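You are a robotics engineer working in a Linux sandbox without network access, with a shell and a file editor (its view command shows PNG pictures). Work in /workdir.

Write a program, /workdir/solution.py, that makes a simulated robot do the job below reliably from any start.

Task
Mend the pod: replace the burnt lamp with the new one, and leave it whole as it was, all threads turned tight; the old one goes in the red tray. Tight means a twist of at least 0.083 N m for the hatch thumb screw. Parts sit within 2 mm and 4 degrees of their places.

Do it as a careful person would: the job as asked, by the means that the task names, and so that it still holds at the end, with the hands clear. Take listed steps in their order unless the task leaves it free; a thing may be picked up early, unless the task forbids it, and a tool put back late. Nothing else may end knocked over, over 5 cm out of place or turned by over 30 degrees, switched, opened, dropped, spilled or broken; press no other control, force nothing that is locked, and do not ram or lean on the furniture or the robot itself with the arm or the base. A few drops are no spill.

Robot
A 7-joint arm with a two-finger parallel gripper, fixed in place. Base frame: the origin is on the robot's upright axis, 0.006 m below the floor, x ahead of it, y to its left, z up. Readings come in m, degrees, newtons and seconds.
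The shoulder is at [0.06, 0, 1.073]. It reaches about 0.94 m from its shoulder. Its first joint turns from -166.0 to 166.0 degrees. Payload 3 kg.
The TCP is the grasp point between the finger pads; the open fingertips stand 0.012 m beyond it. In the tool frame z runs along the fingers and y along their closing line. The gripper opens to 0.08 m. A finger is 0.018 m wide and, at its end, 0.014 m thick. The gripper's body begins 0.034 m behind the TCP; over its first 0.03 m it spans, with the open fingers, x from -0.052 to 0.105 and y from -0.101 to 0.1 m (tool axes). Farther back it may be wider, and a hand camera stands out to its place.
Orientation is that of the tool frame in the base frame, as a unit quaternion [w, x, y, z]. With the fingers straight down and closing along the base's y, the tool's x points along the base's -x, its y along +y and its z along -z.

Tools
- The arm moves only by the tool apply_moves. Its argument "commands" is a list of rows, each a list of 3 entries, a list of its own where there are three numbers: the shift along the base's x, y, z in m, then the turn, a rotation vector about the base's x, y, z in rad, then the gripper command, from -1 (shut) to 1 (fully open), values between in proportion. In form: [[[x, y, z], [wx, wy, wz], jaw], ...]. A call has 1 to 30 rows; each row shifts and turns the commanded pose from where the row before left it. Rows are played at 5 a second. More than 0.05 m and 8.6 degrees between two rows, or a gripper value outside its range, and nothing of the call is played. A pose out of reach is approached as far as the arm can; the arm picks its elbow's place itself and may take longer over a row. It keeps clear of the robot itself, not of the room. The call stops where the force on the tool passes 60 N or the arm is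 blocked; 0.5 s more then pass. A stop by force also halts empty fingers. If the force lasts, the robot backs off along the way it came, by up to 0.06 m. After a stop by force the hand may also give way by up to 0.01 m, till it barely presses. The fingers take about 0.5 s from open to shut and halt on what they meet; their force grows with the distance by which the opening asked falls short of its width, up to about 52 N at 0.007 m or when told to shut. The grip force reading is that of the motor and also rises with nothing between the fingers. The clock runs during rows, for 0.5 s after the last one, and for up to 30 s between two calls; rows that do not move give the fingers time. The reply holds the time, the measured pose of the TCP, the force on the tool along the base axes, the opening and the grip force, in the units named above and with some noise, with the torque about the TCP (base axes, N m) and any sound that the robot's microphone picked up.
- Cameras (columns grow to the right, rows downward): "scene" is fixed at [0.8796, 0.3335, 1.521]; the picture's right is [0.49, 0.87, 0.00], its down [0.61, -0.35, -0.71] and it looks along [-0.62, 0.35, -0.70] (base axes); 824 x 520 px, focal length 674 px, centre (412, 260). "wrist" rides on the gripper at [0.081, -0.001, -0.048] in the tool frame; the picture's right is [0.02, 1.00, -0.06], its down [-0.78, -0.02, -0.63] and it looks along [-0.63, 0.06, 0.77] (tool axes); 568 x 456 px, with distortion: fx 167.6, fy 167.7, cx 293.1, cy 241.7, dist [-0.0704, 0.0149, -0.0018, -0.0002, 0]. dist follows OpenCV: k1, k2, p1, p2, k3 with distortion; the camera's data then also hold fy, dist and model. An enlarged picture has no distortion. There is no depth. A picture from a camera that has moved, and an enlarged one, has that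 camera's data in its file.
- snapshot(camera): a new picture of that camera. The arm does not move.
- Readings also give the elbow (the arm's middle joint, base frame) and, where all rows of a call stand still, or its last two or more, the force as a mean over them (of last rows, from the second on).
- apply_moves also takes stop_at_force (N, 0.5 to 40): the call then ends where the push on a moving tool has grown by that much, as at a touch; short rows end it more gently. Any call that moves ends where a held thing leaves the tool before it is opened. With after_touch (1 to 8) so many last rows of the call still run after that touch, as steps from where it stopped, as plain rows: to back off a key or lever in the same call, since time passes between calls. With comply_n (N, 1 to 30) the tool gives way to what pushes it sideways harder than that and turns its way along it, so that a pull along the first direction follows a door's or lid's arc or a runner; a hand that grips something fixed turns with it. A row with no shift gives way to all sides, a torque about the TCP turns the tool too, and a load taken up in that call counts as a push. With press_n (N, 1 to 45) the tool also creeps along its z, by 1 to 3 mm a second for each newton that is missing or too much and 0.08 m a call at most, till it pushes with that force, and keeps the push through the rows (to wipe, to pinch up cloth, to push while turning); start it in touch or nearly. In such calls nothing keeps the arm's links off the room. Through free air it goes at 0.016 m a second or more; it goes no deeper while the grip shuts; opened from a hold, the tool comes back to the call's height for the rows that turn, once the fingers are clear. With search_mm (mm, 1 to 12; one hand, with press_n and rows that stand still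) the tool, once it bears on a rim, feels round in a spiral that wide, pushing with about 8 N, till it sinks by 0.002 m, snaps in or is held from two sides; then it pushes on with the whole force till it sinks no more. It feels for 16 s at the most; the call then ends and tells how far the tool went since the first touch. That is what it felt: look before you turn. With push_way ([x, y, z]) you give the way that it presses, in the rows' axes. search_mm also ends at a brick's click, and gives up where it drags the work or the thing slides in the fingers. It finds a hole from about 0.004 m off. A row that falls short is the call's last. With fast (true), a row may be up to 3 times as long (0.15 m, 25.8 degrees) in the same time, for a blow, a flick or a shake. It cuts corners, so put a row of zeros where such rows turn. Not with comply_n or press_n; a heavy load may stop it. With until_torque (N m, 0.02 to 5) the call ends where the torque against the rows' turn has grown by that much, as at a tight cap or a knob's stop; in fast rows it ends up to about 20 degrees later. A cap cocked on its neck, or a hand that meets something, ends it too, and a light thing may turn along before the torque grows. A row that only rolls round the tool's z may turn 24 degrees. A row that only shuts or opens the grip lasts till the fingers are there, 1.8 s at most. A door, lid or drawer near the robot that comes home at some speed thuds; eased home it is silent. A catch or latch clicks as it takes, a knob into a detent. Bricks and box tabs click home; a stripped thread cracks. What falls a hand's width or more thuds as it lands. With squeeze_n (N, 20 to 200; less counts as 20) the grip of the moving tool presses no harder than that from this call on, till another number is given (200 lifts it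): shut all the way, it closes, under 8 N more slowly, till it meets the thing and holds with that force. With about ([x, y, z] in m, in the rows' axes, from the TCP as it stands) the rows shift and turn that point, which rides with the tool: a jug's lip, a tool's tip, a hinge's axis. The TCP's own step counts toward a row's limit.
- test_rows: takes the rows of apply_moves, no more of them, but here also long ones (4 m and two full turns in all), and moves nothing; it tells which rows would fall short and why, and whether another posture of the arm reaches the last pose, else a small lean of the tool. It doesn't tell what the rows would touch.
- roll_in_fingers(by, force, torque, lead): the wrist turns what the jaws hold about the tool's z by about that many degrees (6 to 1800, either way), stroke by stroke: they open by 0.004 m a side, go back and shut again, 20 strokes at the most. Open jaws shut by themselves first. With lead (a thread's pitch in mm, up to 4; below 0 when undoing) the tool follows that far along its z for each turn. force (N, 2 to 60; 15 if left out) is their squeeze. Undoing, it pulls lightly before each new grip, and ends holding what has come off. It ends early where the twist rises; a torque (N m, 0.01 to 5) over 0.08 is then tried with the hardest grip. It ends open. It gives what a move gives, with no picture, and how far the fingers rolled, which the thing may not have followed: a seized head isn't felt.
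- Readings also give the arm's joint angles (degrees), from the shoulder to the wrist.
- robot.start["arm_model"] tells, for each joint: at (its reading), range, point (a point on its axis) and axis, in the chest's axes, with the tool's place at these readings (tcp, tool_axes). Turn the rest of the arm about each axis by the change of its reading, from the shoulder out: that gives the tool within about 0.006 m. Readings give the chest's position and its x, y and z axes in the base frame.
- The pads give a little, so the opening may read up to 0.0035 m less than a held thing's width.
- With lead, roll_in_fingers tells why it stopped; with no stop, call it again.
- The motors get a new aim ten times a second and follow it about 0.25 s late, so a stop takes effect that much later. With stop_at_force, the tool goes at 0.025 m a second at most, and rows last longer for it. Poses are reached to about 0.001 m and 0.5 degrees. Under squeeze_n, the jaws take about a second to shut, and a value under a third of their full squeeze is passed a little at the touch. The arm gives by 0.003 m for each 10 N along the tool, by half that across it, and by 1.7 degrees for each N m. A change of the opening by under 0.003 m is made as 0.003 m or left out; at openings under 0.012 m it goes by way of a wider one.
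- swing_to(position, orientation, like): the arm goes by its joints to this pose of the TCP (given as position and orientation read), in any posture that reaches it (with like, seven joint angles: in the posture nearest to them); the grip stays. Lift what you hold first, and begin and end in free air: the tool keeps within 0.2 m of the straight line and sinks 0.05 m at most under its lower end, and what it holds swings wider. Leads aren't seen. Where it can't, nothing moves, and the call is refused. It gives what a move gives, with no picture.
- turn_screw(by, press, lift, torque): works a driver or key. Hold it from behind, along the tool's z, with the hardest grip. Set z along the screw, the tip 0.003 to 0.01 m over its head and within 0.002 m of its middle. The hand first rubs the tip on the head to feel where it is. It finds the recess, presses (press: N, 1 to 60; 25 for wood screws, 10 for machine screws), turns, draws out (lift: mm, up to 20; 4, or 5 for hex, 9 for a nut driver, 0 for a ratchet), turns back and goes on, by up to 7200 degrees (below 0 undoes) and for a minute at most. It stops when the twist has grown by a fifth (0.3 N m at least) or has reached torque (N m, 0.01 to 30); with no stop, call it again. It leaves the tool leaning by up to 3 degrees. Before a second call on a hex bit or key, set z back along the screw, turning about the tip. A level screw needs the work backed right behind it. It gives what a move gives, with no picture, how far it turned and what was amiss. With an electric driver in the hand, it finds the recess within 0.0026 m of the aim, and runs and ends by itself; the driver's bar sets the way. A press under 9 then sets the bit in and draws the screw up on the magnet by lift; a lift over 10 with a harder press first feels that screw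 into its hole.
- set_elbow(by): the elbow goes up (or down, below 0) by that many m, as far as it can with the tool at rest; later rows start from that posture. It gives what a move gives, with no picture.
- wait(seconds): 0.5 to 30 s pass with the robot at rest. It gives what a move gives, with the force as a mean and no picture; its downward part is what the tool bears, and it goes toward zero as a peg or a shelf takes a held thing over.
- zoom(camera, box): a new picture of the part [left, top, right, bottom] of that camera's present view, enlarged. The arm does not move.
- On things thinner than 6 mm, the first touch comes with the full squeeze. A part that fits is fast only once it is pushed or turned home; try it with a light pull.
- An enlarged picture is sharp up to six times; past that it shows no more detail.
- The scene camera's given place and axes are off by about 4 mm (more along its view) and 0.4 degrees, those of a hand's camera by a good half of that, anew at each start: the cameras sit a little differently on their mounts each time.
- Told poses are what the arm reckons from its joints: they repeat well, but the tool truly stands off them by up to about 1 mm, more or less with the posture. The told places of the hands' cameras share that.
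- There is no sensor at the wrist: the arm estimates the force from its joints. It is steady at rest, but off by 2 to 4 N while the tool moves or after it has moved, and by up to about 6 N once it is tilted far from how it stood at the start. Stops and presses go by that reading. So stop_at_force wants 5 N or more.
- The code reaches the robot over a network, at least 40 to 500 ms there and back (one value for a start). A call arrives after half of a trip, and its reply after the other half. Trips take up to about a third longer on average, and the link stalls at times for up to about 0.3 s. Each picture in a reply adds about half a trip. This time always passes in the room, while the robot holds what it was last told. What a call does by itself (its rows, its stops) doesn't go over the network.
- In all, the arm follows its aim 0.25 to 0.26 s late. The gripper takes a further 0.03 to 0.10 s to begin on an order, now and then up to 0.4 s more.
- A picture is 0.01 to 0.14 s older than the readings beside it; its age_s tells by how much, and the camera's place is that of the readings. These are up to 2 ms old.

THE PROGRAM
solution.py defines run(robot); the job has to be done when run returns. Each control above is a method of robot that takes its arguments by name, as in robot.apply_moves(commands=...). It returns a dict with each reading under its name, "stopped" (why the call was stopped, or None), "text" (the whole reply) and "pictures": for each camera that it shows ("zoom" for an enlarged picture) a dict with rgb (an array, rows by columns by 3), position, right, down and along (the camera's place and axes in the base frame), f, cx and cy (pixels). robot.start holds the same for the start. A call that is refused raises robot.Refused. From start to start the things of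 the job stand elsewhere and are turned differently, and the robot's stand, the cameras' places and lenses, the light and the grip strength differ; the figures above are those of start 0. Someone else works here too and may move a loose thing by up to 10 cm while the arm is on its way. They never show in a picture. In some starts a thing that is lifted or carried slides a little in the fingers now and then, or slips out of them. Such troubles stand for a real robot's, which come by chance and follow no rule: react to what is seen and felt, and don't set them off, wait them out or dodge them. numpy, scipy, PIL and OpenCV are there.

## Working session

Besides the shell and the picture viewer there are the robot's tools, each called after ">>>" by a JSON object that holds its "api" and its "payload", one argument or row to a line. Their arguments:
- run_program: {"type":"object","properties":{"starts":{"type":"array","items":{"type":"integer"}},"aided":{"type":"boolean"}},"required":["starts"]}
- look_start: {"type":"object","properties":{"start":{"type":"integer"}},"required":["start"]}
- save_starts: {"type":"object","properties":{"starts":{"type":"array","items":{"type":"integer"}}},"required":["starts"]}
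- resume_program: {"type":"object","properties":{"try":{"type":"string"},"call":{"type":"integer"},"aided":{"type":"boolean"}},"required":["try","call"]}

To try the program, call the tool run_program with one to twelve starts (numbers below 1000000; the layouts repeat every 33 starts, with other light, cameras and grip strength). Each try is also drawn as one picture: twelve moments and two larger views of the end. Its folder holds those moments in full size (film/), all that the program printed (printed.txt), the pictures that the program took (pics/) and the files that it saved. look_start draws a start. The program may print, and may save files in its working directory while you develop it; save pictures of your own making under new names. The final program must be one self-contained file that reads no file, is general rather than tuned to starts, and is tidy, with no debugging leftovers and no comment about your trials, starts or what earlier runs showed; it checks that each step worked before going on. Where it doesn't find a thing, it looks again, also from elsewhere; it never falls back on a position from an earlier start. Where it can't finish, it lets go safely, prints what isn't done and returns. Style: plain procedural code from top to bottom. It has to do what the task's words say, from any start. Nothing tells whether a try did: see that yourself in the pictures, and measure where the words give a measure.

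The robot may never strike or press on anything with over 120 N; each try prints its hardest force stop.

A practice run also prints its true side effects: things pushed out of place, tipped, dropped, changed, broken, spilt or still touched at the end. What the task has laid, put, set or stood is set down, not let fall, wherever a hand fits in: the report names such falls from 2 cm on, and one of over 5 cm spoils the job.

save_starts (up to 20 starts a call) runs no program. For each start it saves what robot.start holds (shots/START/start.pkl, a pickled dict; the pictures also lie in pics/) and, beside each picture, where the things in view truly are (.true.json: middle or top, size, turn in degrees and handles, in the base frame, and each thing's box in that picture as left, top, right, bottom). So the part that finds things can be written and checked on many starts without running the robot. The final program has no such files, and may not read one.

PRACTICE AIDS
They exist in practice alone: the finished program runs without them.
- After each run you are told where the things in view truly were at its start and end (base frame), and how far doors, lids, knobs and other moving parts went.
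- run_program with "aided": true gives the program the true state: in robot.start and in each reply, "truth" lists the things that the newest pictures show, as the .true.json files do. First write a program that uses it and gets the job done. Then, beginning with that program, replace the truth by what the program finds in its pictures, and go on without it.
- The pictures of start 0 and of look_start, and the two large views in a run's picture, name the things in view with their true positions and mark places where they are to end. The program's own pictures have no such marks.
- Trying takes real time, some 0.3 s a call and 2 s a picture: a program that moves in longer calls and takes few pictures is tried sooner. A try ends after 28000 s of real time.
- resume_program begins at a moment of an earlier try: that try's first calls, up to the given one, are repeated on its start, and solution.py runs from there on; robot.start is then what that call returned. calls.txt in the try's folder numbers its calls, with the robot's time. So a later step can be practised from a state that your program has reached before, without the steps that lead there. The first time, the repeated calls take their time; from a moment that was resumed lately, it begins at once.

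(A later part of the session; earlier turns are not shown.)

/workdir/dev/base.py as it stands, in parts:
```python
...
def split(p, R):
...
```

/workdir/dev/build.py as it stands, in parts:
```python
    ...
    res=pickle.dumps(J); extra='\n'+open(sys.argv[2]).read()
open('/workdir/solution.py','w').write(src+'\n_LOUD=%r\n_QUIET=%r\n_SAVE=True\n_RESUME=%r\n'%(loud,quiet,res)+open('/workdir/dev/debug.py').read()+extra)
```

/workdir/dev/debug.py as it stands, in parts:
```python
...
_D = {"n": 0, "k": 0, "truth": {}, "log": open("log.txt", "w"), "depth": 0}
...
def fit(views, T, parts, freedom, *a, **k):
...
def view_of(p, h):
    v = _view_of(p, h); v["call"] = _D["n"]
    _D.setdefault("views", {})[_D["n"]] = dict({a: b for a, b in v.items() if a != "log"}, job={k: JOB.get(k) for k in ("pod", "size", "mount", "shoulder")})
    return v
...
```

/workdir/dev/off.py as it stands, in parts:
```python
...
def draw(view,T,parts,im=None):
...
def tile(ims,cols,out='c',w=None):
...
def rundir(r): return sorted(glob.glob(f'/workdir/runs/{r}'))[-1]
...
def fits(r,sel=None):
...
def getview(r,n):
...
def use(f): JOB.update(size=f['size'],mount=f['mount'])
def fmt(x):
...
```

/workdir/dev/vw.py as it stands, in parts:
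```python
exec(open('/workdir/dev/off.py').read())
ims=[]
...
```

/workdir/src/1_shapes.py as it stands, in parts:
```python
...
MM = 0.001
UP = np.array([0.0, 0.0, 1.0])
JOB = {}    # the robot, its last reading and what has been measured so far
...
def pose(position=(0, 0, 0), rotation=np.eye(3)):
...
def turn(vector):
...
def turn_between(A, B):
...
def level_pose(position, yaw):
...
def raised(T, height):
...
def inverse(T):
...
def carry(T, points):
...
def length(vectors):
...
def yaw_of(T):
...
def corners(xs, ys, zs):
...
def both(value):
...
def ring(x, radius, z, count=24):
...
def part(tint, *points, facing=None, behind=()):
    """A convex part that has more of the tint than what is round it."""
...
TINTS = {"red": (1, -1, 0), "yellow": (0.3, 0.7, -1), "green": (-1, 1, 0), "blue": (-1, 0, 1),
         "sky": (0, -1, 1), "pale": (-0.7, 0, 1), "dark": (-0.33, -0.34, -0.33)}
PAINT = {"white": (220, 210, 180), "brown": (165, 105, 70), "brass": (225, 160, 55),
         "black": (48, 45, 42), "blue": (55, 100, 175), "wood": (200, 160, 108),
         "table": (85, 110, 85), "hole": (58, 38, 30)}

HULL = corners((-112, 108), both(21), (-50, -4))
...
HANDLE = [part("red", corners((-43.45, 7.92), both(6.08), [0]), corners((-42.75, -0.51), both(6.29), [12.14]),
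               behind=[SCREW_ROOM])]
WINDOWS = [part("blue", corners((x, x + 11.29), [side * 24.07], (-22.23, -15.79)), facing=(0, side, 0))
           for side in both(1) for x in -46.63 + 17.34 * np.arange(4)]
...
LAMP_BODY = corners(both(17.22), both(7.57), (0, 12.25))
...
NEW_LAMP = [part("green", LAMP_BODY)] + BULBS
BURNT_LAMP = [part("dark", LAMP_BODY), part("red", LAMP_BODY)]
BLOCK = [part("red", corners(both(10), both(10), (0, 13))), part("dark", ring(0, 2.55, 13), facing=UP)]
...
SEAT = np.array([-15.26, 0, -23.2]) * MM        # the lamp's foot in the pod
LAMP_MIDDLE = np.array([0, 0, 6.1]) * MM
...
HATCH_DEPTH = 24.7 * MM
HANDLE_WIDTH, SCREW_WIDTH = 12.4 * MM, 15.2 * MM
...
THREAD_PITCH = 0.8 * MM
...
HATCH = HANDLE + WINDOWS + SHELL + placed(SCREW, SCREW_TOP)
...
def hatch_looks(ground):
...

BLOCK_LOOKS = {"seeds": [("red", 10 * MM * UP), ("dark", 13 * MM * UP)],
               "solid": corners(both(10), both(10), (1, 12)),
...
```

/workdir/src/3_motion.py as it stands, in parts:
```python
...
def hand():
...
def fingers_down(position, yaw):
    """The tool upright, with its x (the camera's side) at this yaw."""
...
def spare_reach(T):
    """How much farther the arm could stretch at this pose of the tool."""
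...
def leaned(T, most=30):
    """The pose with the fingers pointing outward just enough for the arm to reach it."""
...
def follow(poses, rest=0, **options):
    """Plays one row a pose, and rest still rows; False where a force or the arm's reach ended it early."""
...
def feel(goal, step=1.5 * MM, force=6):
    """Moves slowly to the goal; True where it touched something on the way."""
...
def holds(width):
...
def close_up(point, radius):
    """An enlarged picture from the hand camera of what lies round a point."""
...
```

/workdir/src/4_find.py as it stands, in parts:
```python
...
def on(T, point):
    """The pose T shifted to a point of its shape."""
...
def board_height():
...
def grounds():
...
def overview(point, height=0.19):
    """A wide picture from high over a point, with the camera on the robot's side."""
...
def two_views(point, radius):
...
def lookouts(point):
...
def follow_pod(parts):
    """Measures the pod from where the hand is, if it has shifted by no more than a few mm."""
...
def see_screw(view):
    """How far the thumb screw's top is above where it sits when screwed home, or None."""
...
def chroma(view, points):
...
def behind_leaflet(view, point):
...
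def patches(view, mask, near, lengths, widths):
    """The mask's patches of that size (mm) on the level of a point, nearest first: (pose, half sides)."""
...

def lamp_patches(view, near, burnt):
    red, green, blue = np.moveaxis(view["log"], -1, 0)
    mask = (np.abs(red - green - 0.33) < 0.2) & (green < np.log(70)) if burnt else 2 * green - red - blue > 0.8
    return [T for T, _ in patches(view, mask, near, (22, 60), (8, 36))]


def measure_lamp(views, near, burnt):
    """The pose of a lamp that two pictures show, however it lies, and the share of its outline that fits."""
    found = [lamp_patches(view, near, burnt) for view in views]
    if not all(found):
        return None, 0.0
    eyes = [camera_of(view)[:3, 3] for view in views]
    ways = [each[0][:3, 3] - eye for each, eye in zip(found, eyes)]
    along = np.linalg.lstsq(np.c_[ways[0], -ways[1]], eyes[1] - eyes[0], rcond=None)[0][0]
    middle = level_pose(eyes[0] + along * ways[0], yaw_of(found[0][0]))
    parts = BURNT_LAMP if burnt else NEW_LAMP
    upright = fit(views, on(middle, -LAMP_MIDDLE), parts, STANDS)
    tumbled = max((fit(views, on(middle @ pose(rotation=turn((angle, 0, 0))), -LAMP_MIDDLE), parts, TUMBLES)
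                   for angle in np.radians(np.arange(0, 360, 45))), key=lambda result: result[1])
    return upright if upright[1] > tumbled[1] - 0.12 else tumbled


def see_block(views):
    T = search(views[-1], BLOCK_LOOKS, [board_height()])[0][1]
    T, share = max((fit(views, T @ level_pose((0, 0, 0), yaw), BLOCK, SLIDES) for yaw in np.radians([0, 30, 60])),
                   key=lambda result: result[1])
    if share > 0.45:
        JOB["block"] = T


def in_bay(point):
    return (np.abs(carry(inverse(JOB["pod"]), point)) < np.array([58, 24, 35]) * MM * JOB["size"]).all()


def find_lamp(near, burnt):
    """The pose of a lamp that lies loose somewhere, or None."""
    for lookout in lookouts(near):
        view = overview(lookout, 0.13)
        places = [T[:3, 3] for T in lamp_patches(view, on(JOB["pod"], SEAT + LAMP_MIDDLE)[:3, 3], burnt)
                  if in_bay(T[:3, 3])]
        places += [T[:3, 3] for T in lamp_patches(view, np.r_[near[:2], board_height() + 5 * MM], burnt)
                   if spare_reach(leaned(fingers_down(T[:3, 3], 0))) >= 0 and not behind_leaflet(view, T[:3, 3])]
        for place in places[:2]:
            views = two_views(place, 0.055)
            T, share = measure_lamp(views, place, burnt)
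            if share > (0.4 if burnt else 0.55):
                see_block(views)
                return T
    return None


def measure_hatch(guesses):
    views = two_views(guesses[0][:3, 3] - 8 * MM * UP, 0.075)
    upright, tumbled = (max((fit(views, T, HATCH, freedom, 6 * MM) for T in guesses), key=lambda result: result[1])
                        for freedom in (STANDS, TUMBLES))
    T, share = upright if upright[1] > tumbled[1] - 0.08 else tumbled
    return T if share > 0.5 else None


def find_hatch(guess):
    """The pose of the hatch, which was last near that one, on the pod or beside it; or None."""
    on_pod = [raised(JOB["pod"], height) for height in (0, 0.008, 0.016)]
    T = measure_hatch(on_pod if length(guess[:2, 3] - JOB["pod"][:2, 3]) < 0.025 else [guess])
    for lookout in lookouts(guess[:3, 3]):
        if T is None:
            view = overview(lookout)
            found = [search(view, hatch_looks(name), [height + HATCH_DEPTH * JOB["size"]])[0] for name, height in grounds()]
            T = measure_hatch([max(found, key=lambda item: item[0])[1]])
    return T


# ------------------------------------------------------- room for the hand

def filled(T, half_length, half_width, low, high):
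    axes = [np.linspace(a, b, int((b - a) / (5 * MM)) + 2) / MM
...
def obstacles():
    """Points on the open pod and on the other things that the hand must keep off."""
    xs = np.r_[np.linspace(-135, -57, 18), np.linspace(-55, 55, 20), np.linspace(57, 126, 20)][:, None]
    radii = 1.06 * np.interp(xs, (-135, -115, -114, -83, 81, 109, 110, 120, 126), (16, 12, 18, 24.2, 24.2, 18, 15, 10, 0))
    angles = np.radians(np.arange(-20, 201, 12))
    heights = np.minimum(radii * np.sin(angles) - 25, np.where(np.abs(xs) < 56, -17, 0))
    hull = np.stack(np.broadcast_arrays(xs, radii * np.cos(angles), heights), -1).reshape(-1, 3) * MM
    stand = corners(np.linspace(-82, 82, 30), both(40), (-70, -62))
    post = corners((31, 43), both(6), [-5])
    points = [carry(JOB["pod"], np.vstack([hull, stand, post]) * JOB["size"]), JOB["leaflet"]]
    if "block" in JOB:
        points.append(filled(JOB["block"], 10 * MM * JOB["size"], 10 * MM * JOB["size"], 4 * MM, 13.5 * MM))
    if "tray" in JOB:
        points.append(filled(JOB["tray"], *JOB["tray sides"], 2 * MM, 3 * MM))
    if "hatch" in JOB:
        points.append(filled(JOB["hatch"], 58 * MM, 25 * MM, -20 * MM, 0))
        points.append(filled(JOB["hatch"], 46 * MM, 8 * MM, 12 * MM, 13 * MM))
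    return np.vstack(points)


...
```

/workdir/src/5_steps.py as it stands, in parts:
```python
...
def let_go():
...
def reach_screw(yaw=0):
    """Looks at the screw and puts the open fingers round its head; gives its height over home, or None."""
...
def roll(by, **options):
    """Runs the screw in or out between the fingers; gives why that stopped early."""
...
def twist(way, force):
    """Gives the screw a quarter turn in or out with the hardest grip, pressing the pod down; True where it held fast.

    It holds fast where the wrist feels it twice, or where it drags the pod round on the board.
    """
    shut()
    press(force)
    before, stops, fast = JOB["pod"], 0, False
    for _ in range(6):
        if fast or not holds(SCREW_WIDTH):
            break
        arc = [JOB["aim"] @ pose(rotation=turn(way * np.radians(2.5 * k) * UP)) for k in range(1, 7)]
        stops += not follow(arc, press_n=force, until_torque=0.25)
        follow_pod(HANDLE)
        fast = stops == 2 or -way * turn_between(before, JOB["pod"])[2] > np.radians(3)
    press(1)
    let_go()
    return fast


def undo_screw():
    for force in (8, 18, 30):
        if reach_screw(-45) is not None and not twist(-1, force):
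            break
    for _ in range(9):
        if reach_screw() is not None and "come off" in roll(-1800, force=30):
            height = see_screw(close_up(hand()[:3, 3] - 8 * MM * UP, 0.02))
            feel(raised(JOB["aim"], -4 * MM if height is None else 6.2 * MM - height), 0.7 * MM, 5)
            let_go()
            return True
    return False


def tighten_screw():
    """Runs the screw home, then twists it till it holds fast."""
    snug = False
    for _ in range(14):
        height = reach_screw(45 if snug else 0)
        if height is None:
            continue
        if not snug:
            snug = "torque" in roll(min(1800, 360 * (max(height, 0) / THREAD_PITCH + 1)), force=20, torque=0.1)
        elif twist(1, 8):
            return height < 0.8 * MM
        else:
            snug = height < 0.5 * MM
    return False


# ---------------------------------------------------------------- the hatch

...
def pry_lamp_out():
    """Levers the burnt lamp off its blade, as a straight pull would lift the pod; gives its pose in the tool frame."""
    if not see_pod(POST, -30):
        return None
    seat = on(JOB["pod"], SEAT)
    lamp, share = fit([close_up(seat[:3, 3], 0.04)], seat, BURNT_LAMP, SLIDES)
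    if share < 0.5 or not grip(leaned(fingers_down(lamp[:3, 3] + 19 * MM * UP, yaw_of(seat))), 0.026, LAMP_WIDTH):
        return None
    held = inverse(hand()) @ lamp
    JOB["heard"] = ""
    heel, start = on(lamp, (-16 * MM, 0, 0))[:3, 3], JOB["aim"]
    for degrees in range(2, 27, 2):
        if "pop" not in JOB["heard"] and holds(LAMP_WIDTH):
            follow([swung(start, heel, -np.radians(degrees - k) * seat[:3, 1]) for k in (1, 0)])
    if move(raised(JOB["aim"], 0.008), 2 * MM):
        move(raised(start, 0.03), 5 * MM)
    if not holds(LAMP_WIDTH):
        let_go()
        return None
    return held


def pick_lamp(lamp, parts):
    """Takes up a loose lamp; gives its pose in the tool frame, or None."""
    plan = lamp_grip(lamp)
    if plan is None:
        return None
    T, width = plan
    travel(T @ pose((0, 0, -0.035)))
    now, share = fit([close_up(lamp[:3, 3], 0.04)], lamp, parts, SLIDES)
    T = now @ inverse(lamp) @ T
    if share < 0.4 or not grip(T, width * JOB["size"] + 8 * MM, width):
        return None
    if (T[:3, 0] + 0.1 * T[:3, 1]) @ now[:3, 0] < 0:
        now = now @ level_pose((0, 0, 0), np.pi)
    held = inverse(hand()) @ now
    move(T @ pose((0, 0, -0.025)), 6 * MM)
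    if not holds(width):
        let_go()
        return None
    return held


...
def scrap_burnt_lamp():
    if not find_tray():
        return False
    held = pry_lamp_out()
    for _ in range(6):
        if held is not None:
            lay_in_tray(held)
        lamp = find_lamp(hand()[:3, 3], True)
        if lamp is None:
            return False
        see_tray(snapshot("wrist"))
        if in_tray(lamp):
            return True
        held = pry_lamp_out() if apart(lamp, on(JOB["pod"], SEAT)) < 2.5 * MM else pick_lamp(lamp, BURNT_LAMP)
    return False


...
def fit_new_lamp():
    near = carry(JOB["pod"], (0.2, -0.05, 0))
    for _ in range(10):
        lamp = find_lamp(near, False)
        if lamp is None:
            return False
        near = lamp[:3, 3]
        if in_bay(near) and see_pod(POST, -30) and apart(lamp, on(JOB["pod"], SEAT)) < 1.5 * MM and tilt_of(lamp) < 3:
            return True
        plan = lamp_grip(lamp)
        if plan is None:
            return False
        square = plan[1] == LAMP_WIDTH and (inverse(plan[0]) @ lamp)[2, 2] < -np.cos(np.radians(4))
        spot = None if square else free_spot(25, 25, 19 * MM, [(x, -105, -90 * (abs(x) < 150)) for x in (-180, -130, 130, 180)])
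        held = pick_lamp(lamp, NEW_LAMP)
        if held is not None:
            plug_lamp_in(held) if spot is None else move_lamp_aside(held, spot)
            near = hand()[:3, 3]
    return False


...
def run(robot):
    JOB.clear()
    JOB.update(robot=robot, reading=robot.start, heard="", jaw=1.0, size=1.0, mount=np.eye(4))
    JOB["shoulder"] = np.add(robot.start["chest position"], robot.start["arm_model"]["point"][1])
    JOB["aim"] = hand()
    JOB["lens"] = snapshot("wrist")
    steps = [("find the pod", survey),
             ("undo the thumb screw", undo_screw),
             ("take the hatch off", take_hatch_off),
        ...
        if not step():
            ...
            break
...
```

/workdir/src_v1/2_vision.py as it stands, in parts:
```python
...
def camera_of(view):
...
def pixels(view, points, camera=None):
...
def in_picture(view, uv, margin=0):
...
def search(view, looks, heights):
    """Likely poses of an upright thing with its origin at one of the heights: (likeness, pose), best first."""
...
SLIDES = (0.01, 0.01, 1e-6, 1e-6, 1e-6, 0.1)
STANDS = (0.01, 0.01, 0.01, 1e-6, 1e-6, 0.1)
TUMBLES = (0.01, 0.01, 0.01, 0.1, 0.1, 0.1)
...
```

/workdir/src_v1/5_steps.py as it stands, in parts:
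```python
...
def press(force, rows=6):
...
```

View /workdir/pics/c.png

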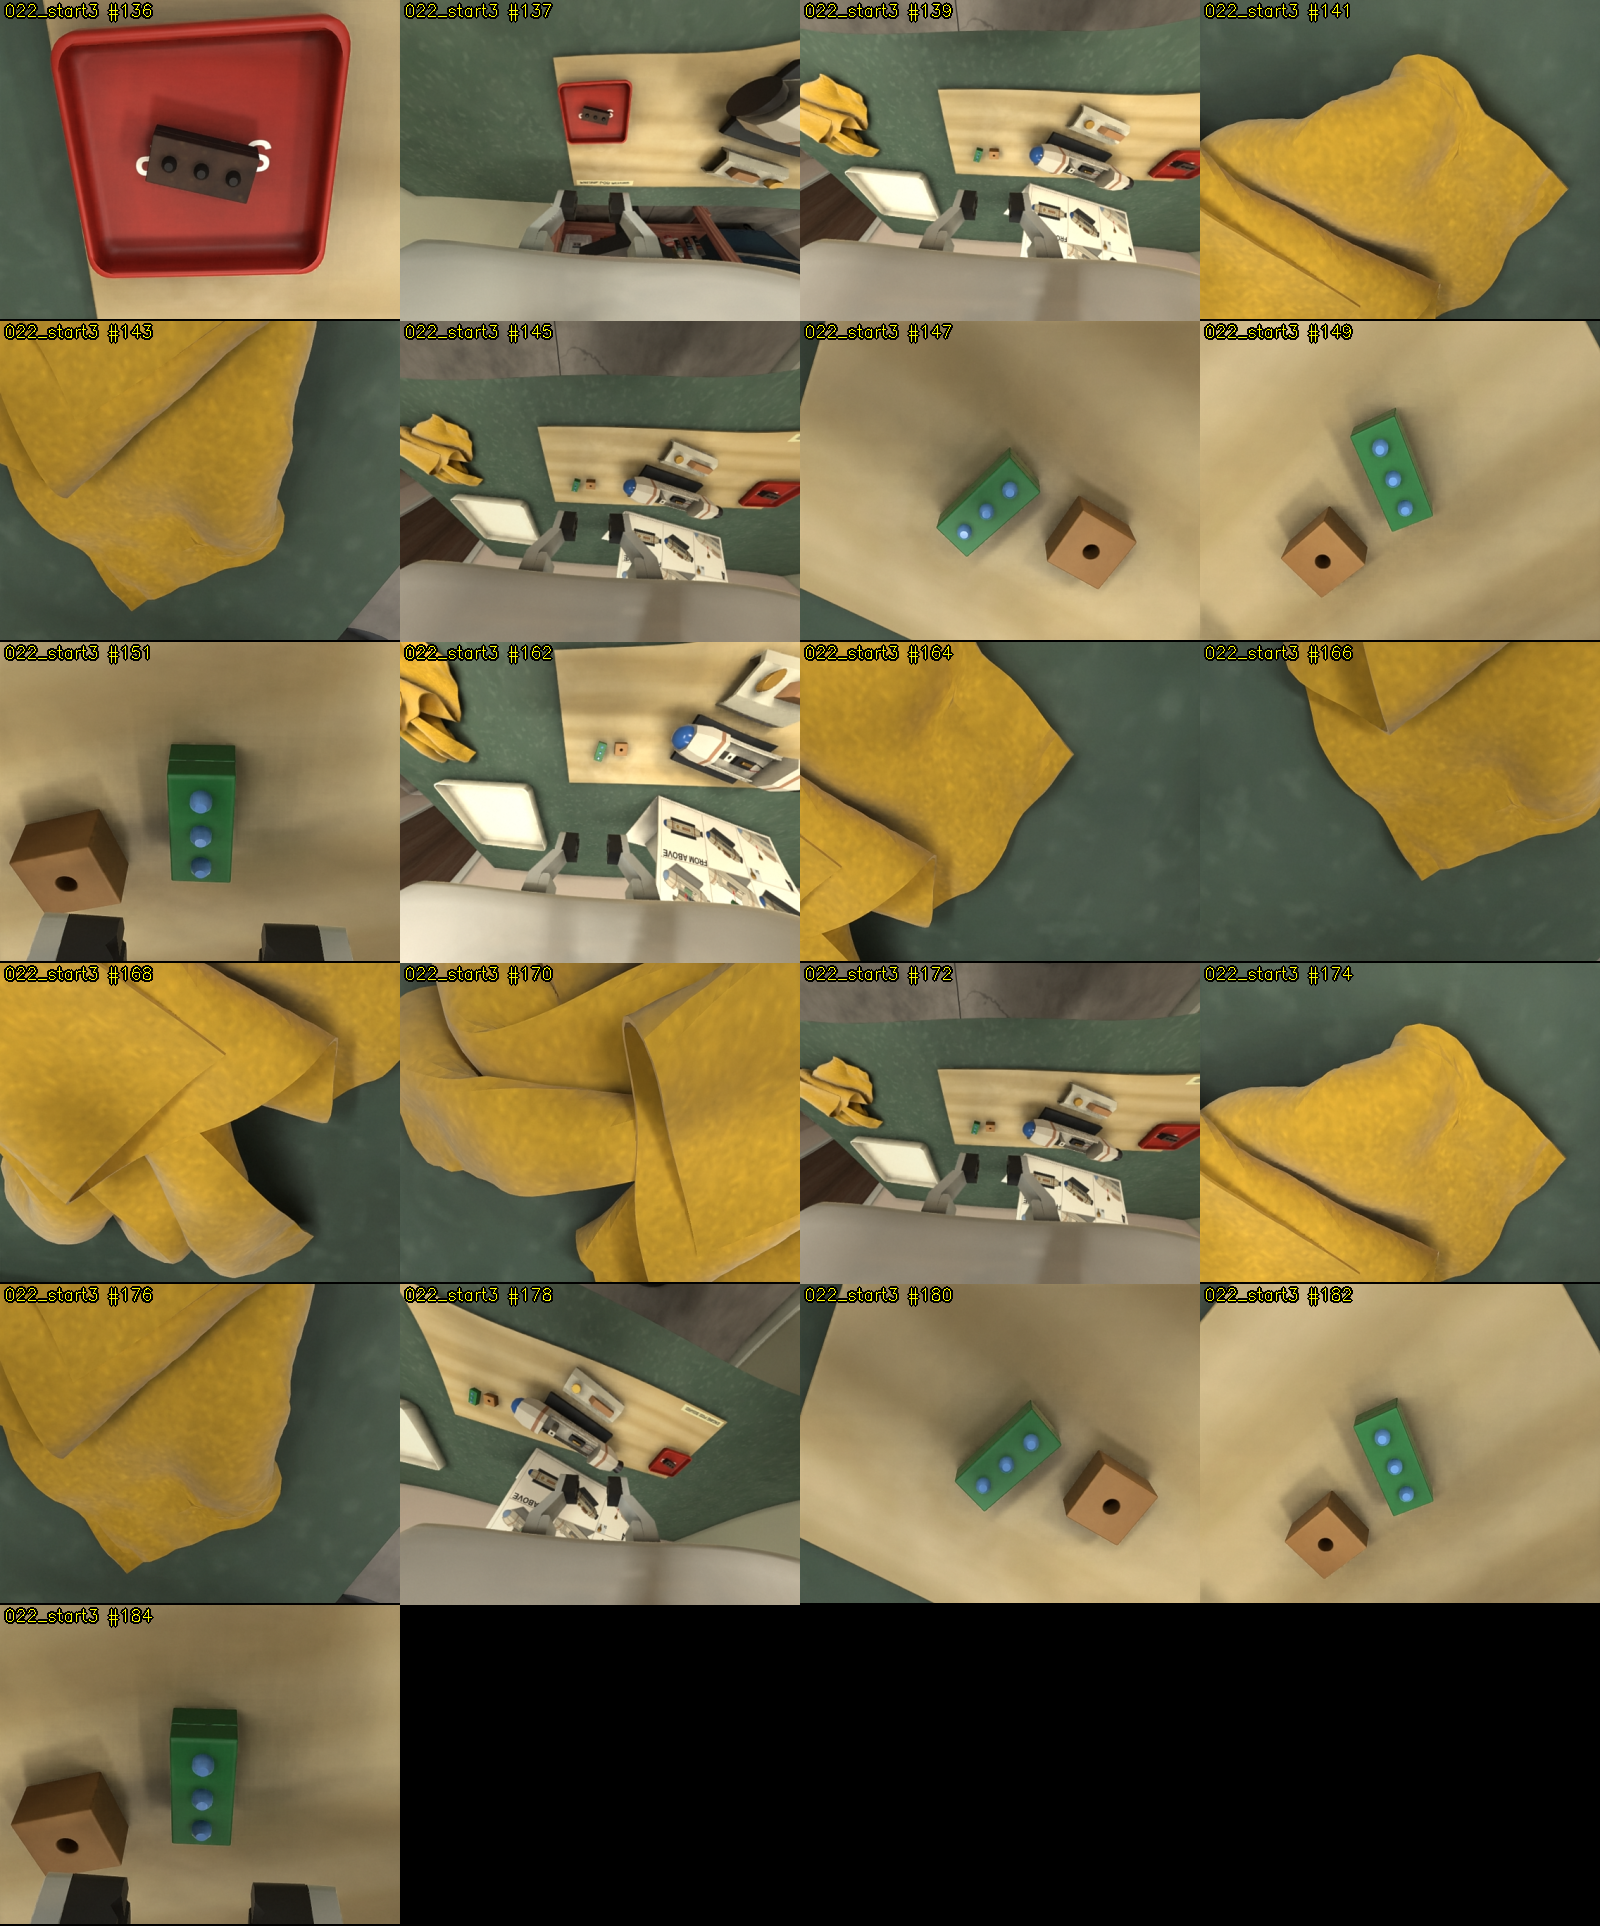

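```bash
cd /workdir && cat > /tmp/a.py <<'E'
exec(open('/workdir/dev/off.py').read())
f=fits('022_start3',[86])[0]; use(f); print(JOB['size'])
R=[]
for a in (0,30,60):
 for hw in (10,10.5,11,11.5):
  for h in (12,14,16):
      B=[part("red", corners(both(hw), both(hw), (0, h))), part("dark", ring(0, 2.55, h), facing=UP)]
      T,s=fit(f['views'],f['T']@level_pose((0,0,0),np.radians(a)),B,SLIDES,4*MM); R.append((s,hw,h,a,fmt(T),T,B))
R.sort(key=lambda x:-x[0])
for x in R[:6]: print(x[:5])
ims=[draw(v,R[0][5],R[0][6]) for v in f['views']]
for v in f['views']:
    t=v['log']@np.float32((1,-1,0)); ims.append(np.repeat(np.clip(t*400,0,255).astype(np.uint8)[...,None],3,2))
tile(ims,4,w=400)
E
python /tmp/a.py
```

```text
0.9923388556997458
(np.float64(0.6946107784431138), 10.5, 16, 30, '[720.6 321.8 750.3|133.6 0.0 0.0]')
(np.float64(0.688622754491018), 10.5, 16, 0, '[720.6 321.9 750.3|133.3 0.0 0.0]')
(np.float64(0.6626506024096386), 11, 14, 60, '[720.0 322.6 750.3|-137.5 0.0 0.0]')
(np.float64(0.5843373493975904), 11, 14, 0, '[720.0 322.6 750.3|133.3 0.0 0.0]')
(np.float64(0.5773809523809523), 11, 16, 0, '[720.3 322.0 750.3|132.7 -0.0 0.0]')
(np.float64(0.5662650602409639), 11, 14, 30, '[720.0 322.6 750.3|133.8 0.0 -0.0]')
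```

View /workdir/pics/c.png

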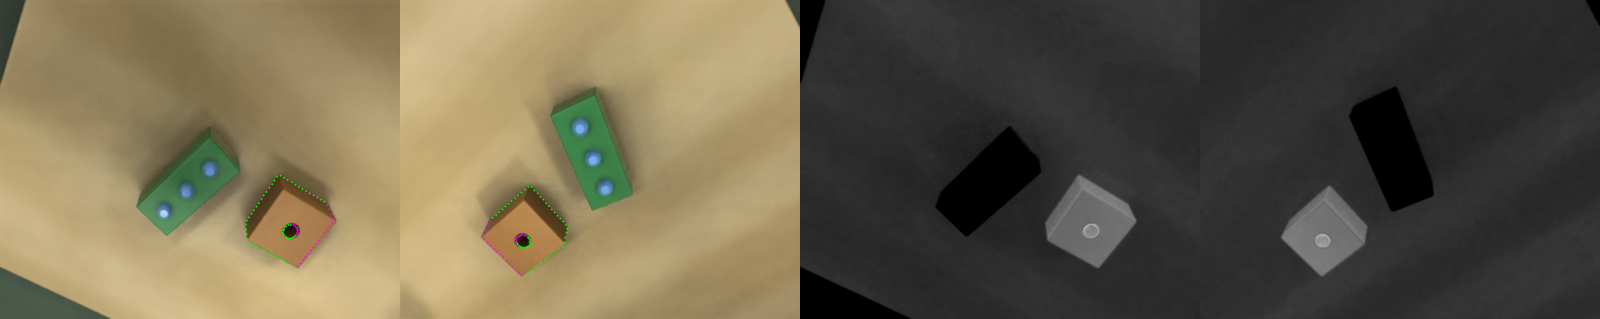

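```bash
cd /workdir && python - <<'E'
p='/workdir/src/1_shapes.py'; s=open(p).read()
s=s[:s.index('BLOCK_LOOKS')].rstrip('\n')+'\n'
a=s.index('BLOCK = '); b=s.index('SHELL = '); s=s[:a]+s[b:]
s=s.replace(''',
         "table": (85, 110, 85), "hole": (58, 38, 30)}''',''', "table": (85, 110, 85)}''')
open(p,'w').write(s)
p='/workdir/src/4_find.py'; s=open(p).read()
a=s.index('def see_block'); b=s.index('def in_bay')
s=s[:a]+'''def clutter_points(views, near):
    """Points on what stands round a place and is redder than the board, such as the screw's block."""
    points = np.r_[near[:2], board_height()] + corners(np.arange(-50, 51, 2), np.arange(-50, 51, 2), (6, 11, 15))
    inside = np.ones(len(points), bool)
    for view in views:
        red = chroma(view, points)[:, 0]
        inside &= in_picture(view, pixels(view, points)) & (red > np.median(np.r_[red[red > 0], 0.2]) + 0.11)
    return points[inside]


'''+s[b:]
s=s.replace('see_block(views)','JOB["clutter"] = clutter_points(views, T[:3, 3])')
a=s.index('    if "block" in JOB'); b=s.index('    if "tray" in JOB:\n        points')
s=s[:a]+s[b:]
s=s.replace('* JOB["size"]), JOB["leaflet"]]','* JOB["size"]), JOB["leaflet"], JOB["clutter"]]')
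a=s.index('def lamp_patches'); b=s.index('def measure_lamp')
s=s[:a]+'''def lamp_patches(view, near, burnt):
    """Level poses of the patches that have a lamp's colour and size, the nearest to a point first."""
    red, green, blue = np.moveaxis(view["log"], -1, 0)
    if burnt:
        masks = [(np.abs(red - green - 0.4) < 0.3) & (red < np.log(level)) for level in (70, 90, 115)]
    else:
        masks = [(green - red > level) & (green - blue > level - 0.15) for level in (0.55, 0.42, 0.3, 0.15)]
    masks = [cv2.morphologyEx(mask.astype(np.uint8), cv2.MORPH_CLOSE, np.ones((3, 3))) for mask in masks]
    return [T for mask in masks for T, _ in patches(view, mask, near, (24, 55), (10, 32))]


'''+s[b:]
open(p,'w').write(s)
p='/workdir/src/5_steps.py'; s=open(p).read()
s=s.replace('size=1.0, mount=np.eye(4))\n    JOB["shoulder"]','size=1.0, mount=np.eye(4),\n               clutter=np.zeros((0, 3)))\n    JOB["shoulder"]')
open(p,'w').write(s)
p='/workdir/dev/debug.py'; s=open(p).read()
s=s.replace('job={k: JOB.get(k) for k in ("pod", "size", "mount", "shoulder")})','job={k: JOB[k] for k in JOB if k not in ("robot", "view", "lens", "reading")}, truth=dict(_D["truth"]), stack=[f.name for f in _tb.extract_stack() if f.name != "f"])')
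open(p,'w').write(s)
E
cat > /tmp/a.py <<'E'
exec(open('/workdir/dev/off.py').read())
import re
for r in ('022_start0','022_start1','022_start3','022_start15'):
    d=rundir(r); W=pickle.load(open(d+'/fits.pkl','rb'))[1]
    L=open(d+'/log.txt').read().split('\n'); tr={}; infind=False; step=''; rec={}; n=0
    for l in L:
        s=l.strip()
        if s.startswith('> scrap'): step='burnt'
        if s.startswith('> fit_new'): step='new'
        if s.startswith('> find_lamp'): infind=True
        if s.startswith('< find_lamp'): infind=False
        m=re.match(r'TRUE (\w+) lamp (\[.*?\])',s)
        if m: tr[m.group(1)]=np.array(eval(m.group(2)))
        if s.startswith('#'): n=int(s.split()[0][1:])
        if infind and n+1 in W and step in tr: rec[n+1]=(step,tr[step])
    for n,(step,t) in rec.items():
        v=getview(r,n)
        P=lamp_patches(v,t,step=='burnt')
        print(r[4:],n,step,'wide' if v['dist'] is not None else 'zoom',[int(length(T[:3,3]-t)*1000) for T in P][:12])
E
python /tmp/a.py
```

```text
start0 149 burnt wide [124, 2, 129, 2, 995]
start0 151 burnt zoom [6, 1, 1]
start0 153 burnt zoom [2, 2]
start0 155 burnt zoom [95, 95, 95]
start0 157 burnt zoom []
start0 159 burnt wide [753, 325, 751]
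start0 161 burnt wide [7, 2, 1, 157, 527]
start0 163 burnt zoom [4, 1, 2]
start0 165 new zoom []
start0 168 new wide [0, 1, 1, 1]
start0 170 new zoom [1, 1, 1]
start0 172 new zoom [1, 1, 1, 0]
start0 205 new wide [1, 2, 2]
start0 207 new zoom [2, 2, 1, 1]
start0 209 new zoom [2, 2, 1, 1]
start1 148 burnt wide [143, 2, 174, 738, 2, 172, 397, 740]
start1 150 burnt zoom [6, 1, 0]
start1 152 new zoom []
start1 155 new wide [1, 0, 116, 142, 146, 154, 195, 323, 393]
start1 157 new wide [3, 0, 1, 149, 557, 699]
start1 159 new wide [107, 151, 179, 182, 197, 255, 284, 322, 662, 776, 780, 788]
start1 161 new wide [386, 405, 418, 535, 696, 759, 804, 910]
start1 163 new wide [2, 2, 2, 266, 696, 730, 765, 784, 805, 815, 828, 857]
start1 165 new zoom [1, 0, 0]
start1 167 new zoom [2, 1, 1, 0]
start1 187 new wide [1, 1, 188, 403, 408, 513, 641]
start1 189 new wide [3, 3, 3, 2]
start1 191 new zoom [2, 2, 2, 1]
start1 193 new zoom [1, 1, 1, 1]
start1 215 new wide [1, 1, 97, 111, 203, 206, 363, 425, 471, 495, 521, 525]
start1 217 new wide [2, 3, 2, 3, 356, 581, 867, 909]
start1 219 new zoom [2, 2, 2, 1]
start1 221 new zoom [1, 1, 1, 0]
start1 256 new wide [1, 1, 249, 399, 426, 453, 497, 522, 631]
start1 258 new wide [4, 2, 1, 0, 131, 354, 385]
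start1 260 new zoom [2, 2, 2, 1]
start1 262 new zoom [3, 2, 2, 2]
start3 132 burnt wide [168, 268, 279, 1, 268, 279, 962, 0, 268, 279, 326, 376]
start3 134 burnt zoom [3, 1, 1]
start3 136 new zoom []
start3 139 new wide [0, 1, 158, 161, 211, 230, 231, 288, 344, 361, 437, 475]
start3 141 new zoom []
start3 143 new zoom [301, 346]
start3 145 new wide [1, 1, 79, 162, 180, 233, 234, 308, 345, 360, 467, 482]
start3 147 new zoom [1, 2, 1]
start3 149 new zoom [1, 1, 1, 1]
start3 162 new wide [0, 0, 167, 238, 239, 356, 358, 368, 418, 467, 515, 647]
start3 164 new zoom []
start3 166 new zoom []
start3 168 new zoom []
start3 170 new zoom []
start3 172 new wide [0, 0, 1, 88, 154, 175, 234, 234, 294, 363, 419, 453]
start3 174 new zoom []
start3 176 new zoom []
start3 178 new wide [1, 3, 3, 3, 75, 79, 111, 139, 152, 459, 459, 459]
start3 180 new zoom [1, 1, 1]
start3 182 new zoom [2, 2, 2, 1]
start3 195 new wide [0, 1, 162, 241, 356, 365, 372, 423, 461, 462, 490, 513]
start3 197 new wide [0, 1, 80, 157, 173, 212, 233, 234, 242, 292, 346, 363]
start3 199 new zoom [1, 1, 1]
start3 201 new zoom [2, 1, 1, 1]
start3 238 new wide [1, 1, 125, 172, 183, 194, 215, 217, 284, 297, 299, 334]
start3 240 new zoom [2, 2, 2, 1]
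start3 242 new zoom [0, 1, 0, 0]
start15 148 burnt wide [1, 107, 163, 1167, 2, 107, 134, 162, 529]
start15 150 burnt zoom [2, 2, 38]
start15 152 burnt zoom [0, 0, 0]
start15 154 burnt zoom [81, 81]
start15 156 burnt zoom [92, 91, 91, 138]
start15 158 burnt wide [3, 314, 735, 275, 481, 838, 854]
start15 160 burnt zoom [2, 2, 4]
start15 162 burnt zoom [0, 1, 1]
start15 164 burnt zoom []
start15 166 burnt zoom []
start15 168 burnt wide [6, 74, 3, 72, 131, 3, 71, 515]
start15 170 burnt zoom [2, 2]
start15 172 burnt zoom [0, 0, 0]
start15 174 burnt zoom []
start15 176 burnt zoom []
start15 178 burnt wide [2, 2, 106, 1186, 2, 162, 530, 1194]
start15 180 burnt zoom [2, 2, 38]
start15 182 burnt zoom [0, 1, 0]
start15 184 burnt zoom []
start15 186 burnt zoom []
start15 188 burnt wide [4, 0, 1, 568]
start15 190 burnt zoom [2, 2]
start15 192 new zoom []
start15 195 new wide [2, 3]
start15 197 new zoom [2, 1, 1, 1]
start15 199 new zoom [0, 0, 0, 0]
start15 221 new wide [3, 0, 0]
start15 223 new wide [3, 3, 2, 3]
start15 225 new zoom [1, 1, 1]
start15 227 new zoom [1, 1, 1, 1]
start15 260 new wide [1, 1]
start15 262 new wide [5, 3, 2, 2]
start15 264 new zoom [3, 2, 1, 1]
start15 266 new zoom [2, 2, 1, 1]
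```

```bash
cd /workdir && python - <<'E'
p='/workdir/src/1_shapes.py'; s=open(p).read()
s=s.replace('"dark": (-0.33, -0.34, -0.33)}','"dark": (-0.33, -0.34, -0.33), "dull": (-1, 0, 0)}')
s=s.replace('BURNT_LAMP = [part("dark", LAMP_BODY), part("red", LAMP_BODY)]','BURNT_LAMP = [part("dull", LAMP_BODY)]\nBURNT_IN_BAY = [part("dark", LAMP_BODY), part("red", LAMP_BODY)]')
open(p,'w').write(s)
p='/workdir/src/4_find.py'; s=open(p).read()
a=s.index('def lamp_patches'); b=s.index('def clutter_points')
s=s[:a]+'''def in_bay(point):
    return (np.abs(carry(inverse(JOB["pod"]), point)) < np.array([58, 24, 35]) * MM * JOB["size"]).all()


def lamp_parts(point, burnt):
    return (BURNT_IN_BAY if in_bay(point) else BURNT_LAMP) if burnt else NEW_LAMP


def lamp_patches(view, near, burnt):
    """The patches on a point's level that have a lamp's colour and size, the likeliest first."""
    red, green, blue = np.moveaxis(view["log"], -1, 0)
    if burnt:
        masks = [(np.abs(red - green - 0.4) < 0.3) & (red < np.log(level)) for level in (70, 90, 115)]
    else:
        masks = [(green - red > level) & (green - blue > level - 0.15) for level in (0.55, 0.42, 0.3, 0.15)]
    masks = [cv2.morphologyEx(mask.astype(np.uint8), cv2.MORPH_CLOSE, np.ones((3, 3))) for mask in masks]
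    found = [item for mask in masks for item in patches(view, mask, near, (24, 55), (10, 32))]
    return sorted(found, key=lambda item: length(item[0][:3, 3] - near)) if burnt else found


def measure_lamp(views, near, burnt):
    """The pose of a lamp that two pictures show, however it lies, and the share of its outline that fits."""
    found = [[item for item in lamp_patches(view, near, burnt) if length(item[0][:3, 3] - near) < 0.025] for view in views]
    if not all(found):
        return None, 0.0
    largest = [max(each, key=lambda item: item[1].prod())[0] for each in found]
    eyes = [camera_of(view)[:3, 3] for view in views]
    ways = [T[:3, 3] - eye for T, eye in zip(largest, eyes)]
    along = np.linalg.lstsq(np.c_[ways[0], -ways[1]], eyes[1] - eyes[0], rcond=None)[0][0]
    middle = level_pose(eyes[0] + along * ways[0], yaw_of(largest[0]))
    parts = lamp_parts(middle[:3, 3], burnt)
    upright = fit(views, on(middle, -LAMP_MIDDLE), parts, STANDS)
    tumbled = max((fit(views, on(middle @ pose(rotation=turn((angle, 0, 0))), -LAMP_MIDDLE), parts, TUMBLES)
                   for angle in np.radians((-45, 0, 45, 90) if burnt else np.arange(0, 360, 45))),
                  key=lambda result: result[1])
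    return upright if upright[1] > tumbled[1] - 0.12 else tumbled


'''+s[b:]
a=s.index('def in_bay',s.index('def clutter_points')); b=s.index('# ------------------------------------------------------- room for')
s=s[:a]+'''def find_lamp(near, burnt):
    """The pose of a lamp, wherever it is, or None."""
    for lookout in lookouts(near):
        view = overview(lookout, 0.13)
        places = [T[:3, 3] for T, _ in lamp_patches(view, np.r_[near[:2], board_height() + 5 * MM], burnt)
                  if spare_reach(leaned(fingers_down(T[:3, 3], 0))) >= 0 and not behind_leaflet(view, T[:3, 3])]
        seat = on(JOB["pod"], SEAT + LAMP_MIDDLE)[:3, 3]
        inside = [T[:3, 3] for T, _ in lamp_patches(view, seat, burnt) if in_bay(T[:3, 3])]
        places = inside + [seat] + places if in_bay(np.r_[near[:2], seat[2]]) else places[:1] + inside + places
        for _ in range(3):
            if places:
                views = two_views(places[0], 0.055)
                T, share = measure_lamp(views, places[0], burnt)
                if share > 0.45:
                    JOB["clutter"] = clutter_points(views, T[:3, 3])
                    return T
                places = [place for place in places if length(place - places[0]) > 0.02]
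    return None


def measure_hatch(guesses, parts):
    views = two_views(guesses[0][:3, 3] - 8 * MM * UP, 0.075)
    upright, tumbled = (max((fit(views, T, parts, freedom, 6 * MM) for T in guesses), key=lambda result: result[1])
                        for freedom in (STANDS, TUMBLES))
    T, share = upright if upright[1] > tumbled[1] - 0.08 else tumbled
    return T if share > 0.5 else None


def find_hatch(guess):
    """The pose of the hatch, which was last near that one, on the pod or beside it; or None."""
    if length(guess[:2, 3] - JOB["pod"][:2, 3]) < 0.025:
        T = measure_hatch([raised(JOB["pod"], height) for height in (0, 0.008, 0.016)], HANDLE + WINDOWS)
    else:
        T = measure_hatch([level_pose(np.r_[guess[:2, 3], board_height() + HATCH_DEPTH], yaw_of(guess))], HATCH)
    for lookout in lookouts(guess[:3, 3]):
        if T is None:
            view = overview(lookout)
            found = [search(view, hatch_looks(name), [height + HATCH_DEPTH])[0] for name, height in grounds()]
            T = measure_hatch([max(found, key=lambda item: item[0])[1]], HATCH)
    return T


'''+s[b:]
open(p,'w').write(s)
p='/workdir/src/5_steps.py'; s=open(p).read()
s=s.replace('seat, BURNT_LAMP, SLIDES','seat, BURNT_IN_BAY, SLIDES')
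s=s.replace('def pick_lamp(lamp, parts):','def pick_lamp(lamp, burnt):').replace('lamp, parts, SLIDES)','lamp, lamp_parts(lamp[:3, 3], burnt), SLIDES)').replace('pick_lamp(lamp, BURNT_LAMP)','pick_lamp(lamp, True)').replace('pick_lamp(lamp, NEW_LAMP)','pick_lamp(lamp, False)')
s=s.replace('''            height = see_screw(close_up(hand()[:3, 3] - 8 * MM * UP, 0.02))
            feel(raised(JOB["aim"], -4 * MM if height is None else 6.2 * MM - height), 0.7 * MM, 5)
''','''            feel(raised(JOB["aim"], -3 * MM), 0.7 * MM, 5)
''')
a=s.index('    before, stops, fast ='); b=s.index('def undo_screw')
s=s[:a]+'''    before, stops, dragged = JOB["pod"], 0, False
    for _ in range(6):
        if dragged or not holds(SCREW_WIDTH):
            break
        arc = [JOB["aim"] @ pose(rotation=turn(way * np.radians(2.5 * k) * UP)) for k in range(1, 7)]
        stops += not follow(arc, press_n=force, until_torque=0.25)
        follow_pod(HANDLE)
        dragged = -way * turn_between(before, JOB["pod"])[2] > np.radians(3)
    press(1)
    let_go()
    return dragged or stops >= 2


'''+s[b:]
a=s.index('    snug = False'); b=s.index('# ---------------------------------------------------------------- the hatch')
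s=s[:a]+'''    for _ in range(10):
        height = reach_screw()
        if height is None:
            continue
        if "torque" in roll(min(1800, 360 * (max(height, 0) / THREAD_PITCH + 1)), force=20, torque=0.1):
            height = reach_screw(45)
            if height is not None and twist(1, 8):
                return height < 0.8 * MM
    return False


'''+s[b:]
open(p,'w').write(s)
E
echo -n " lamp_parts clutter_points" >> dev/skip.txt; python dev/build.py
```

```text
(no output)
```

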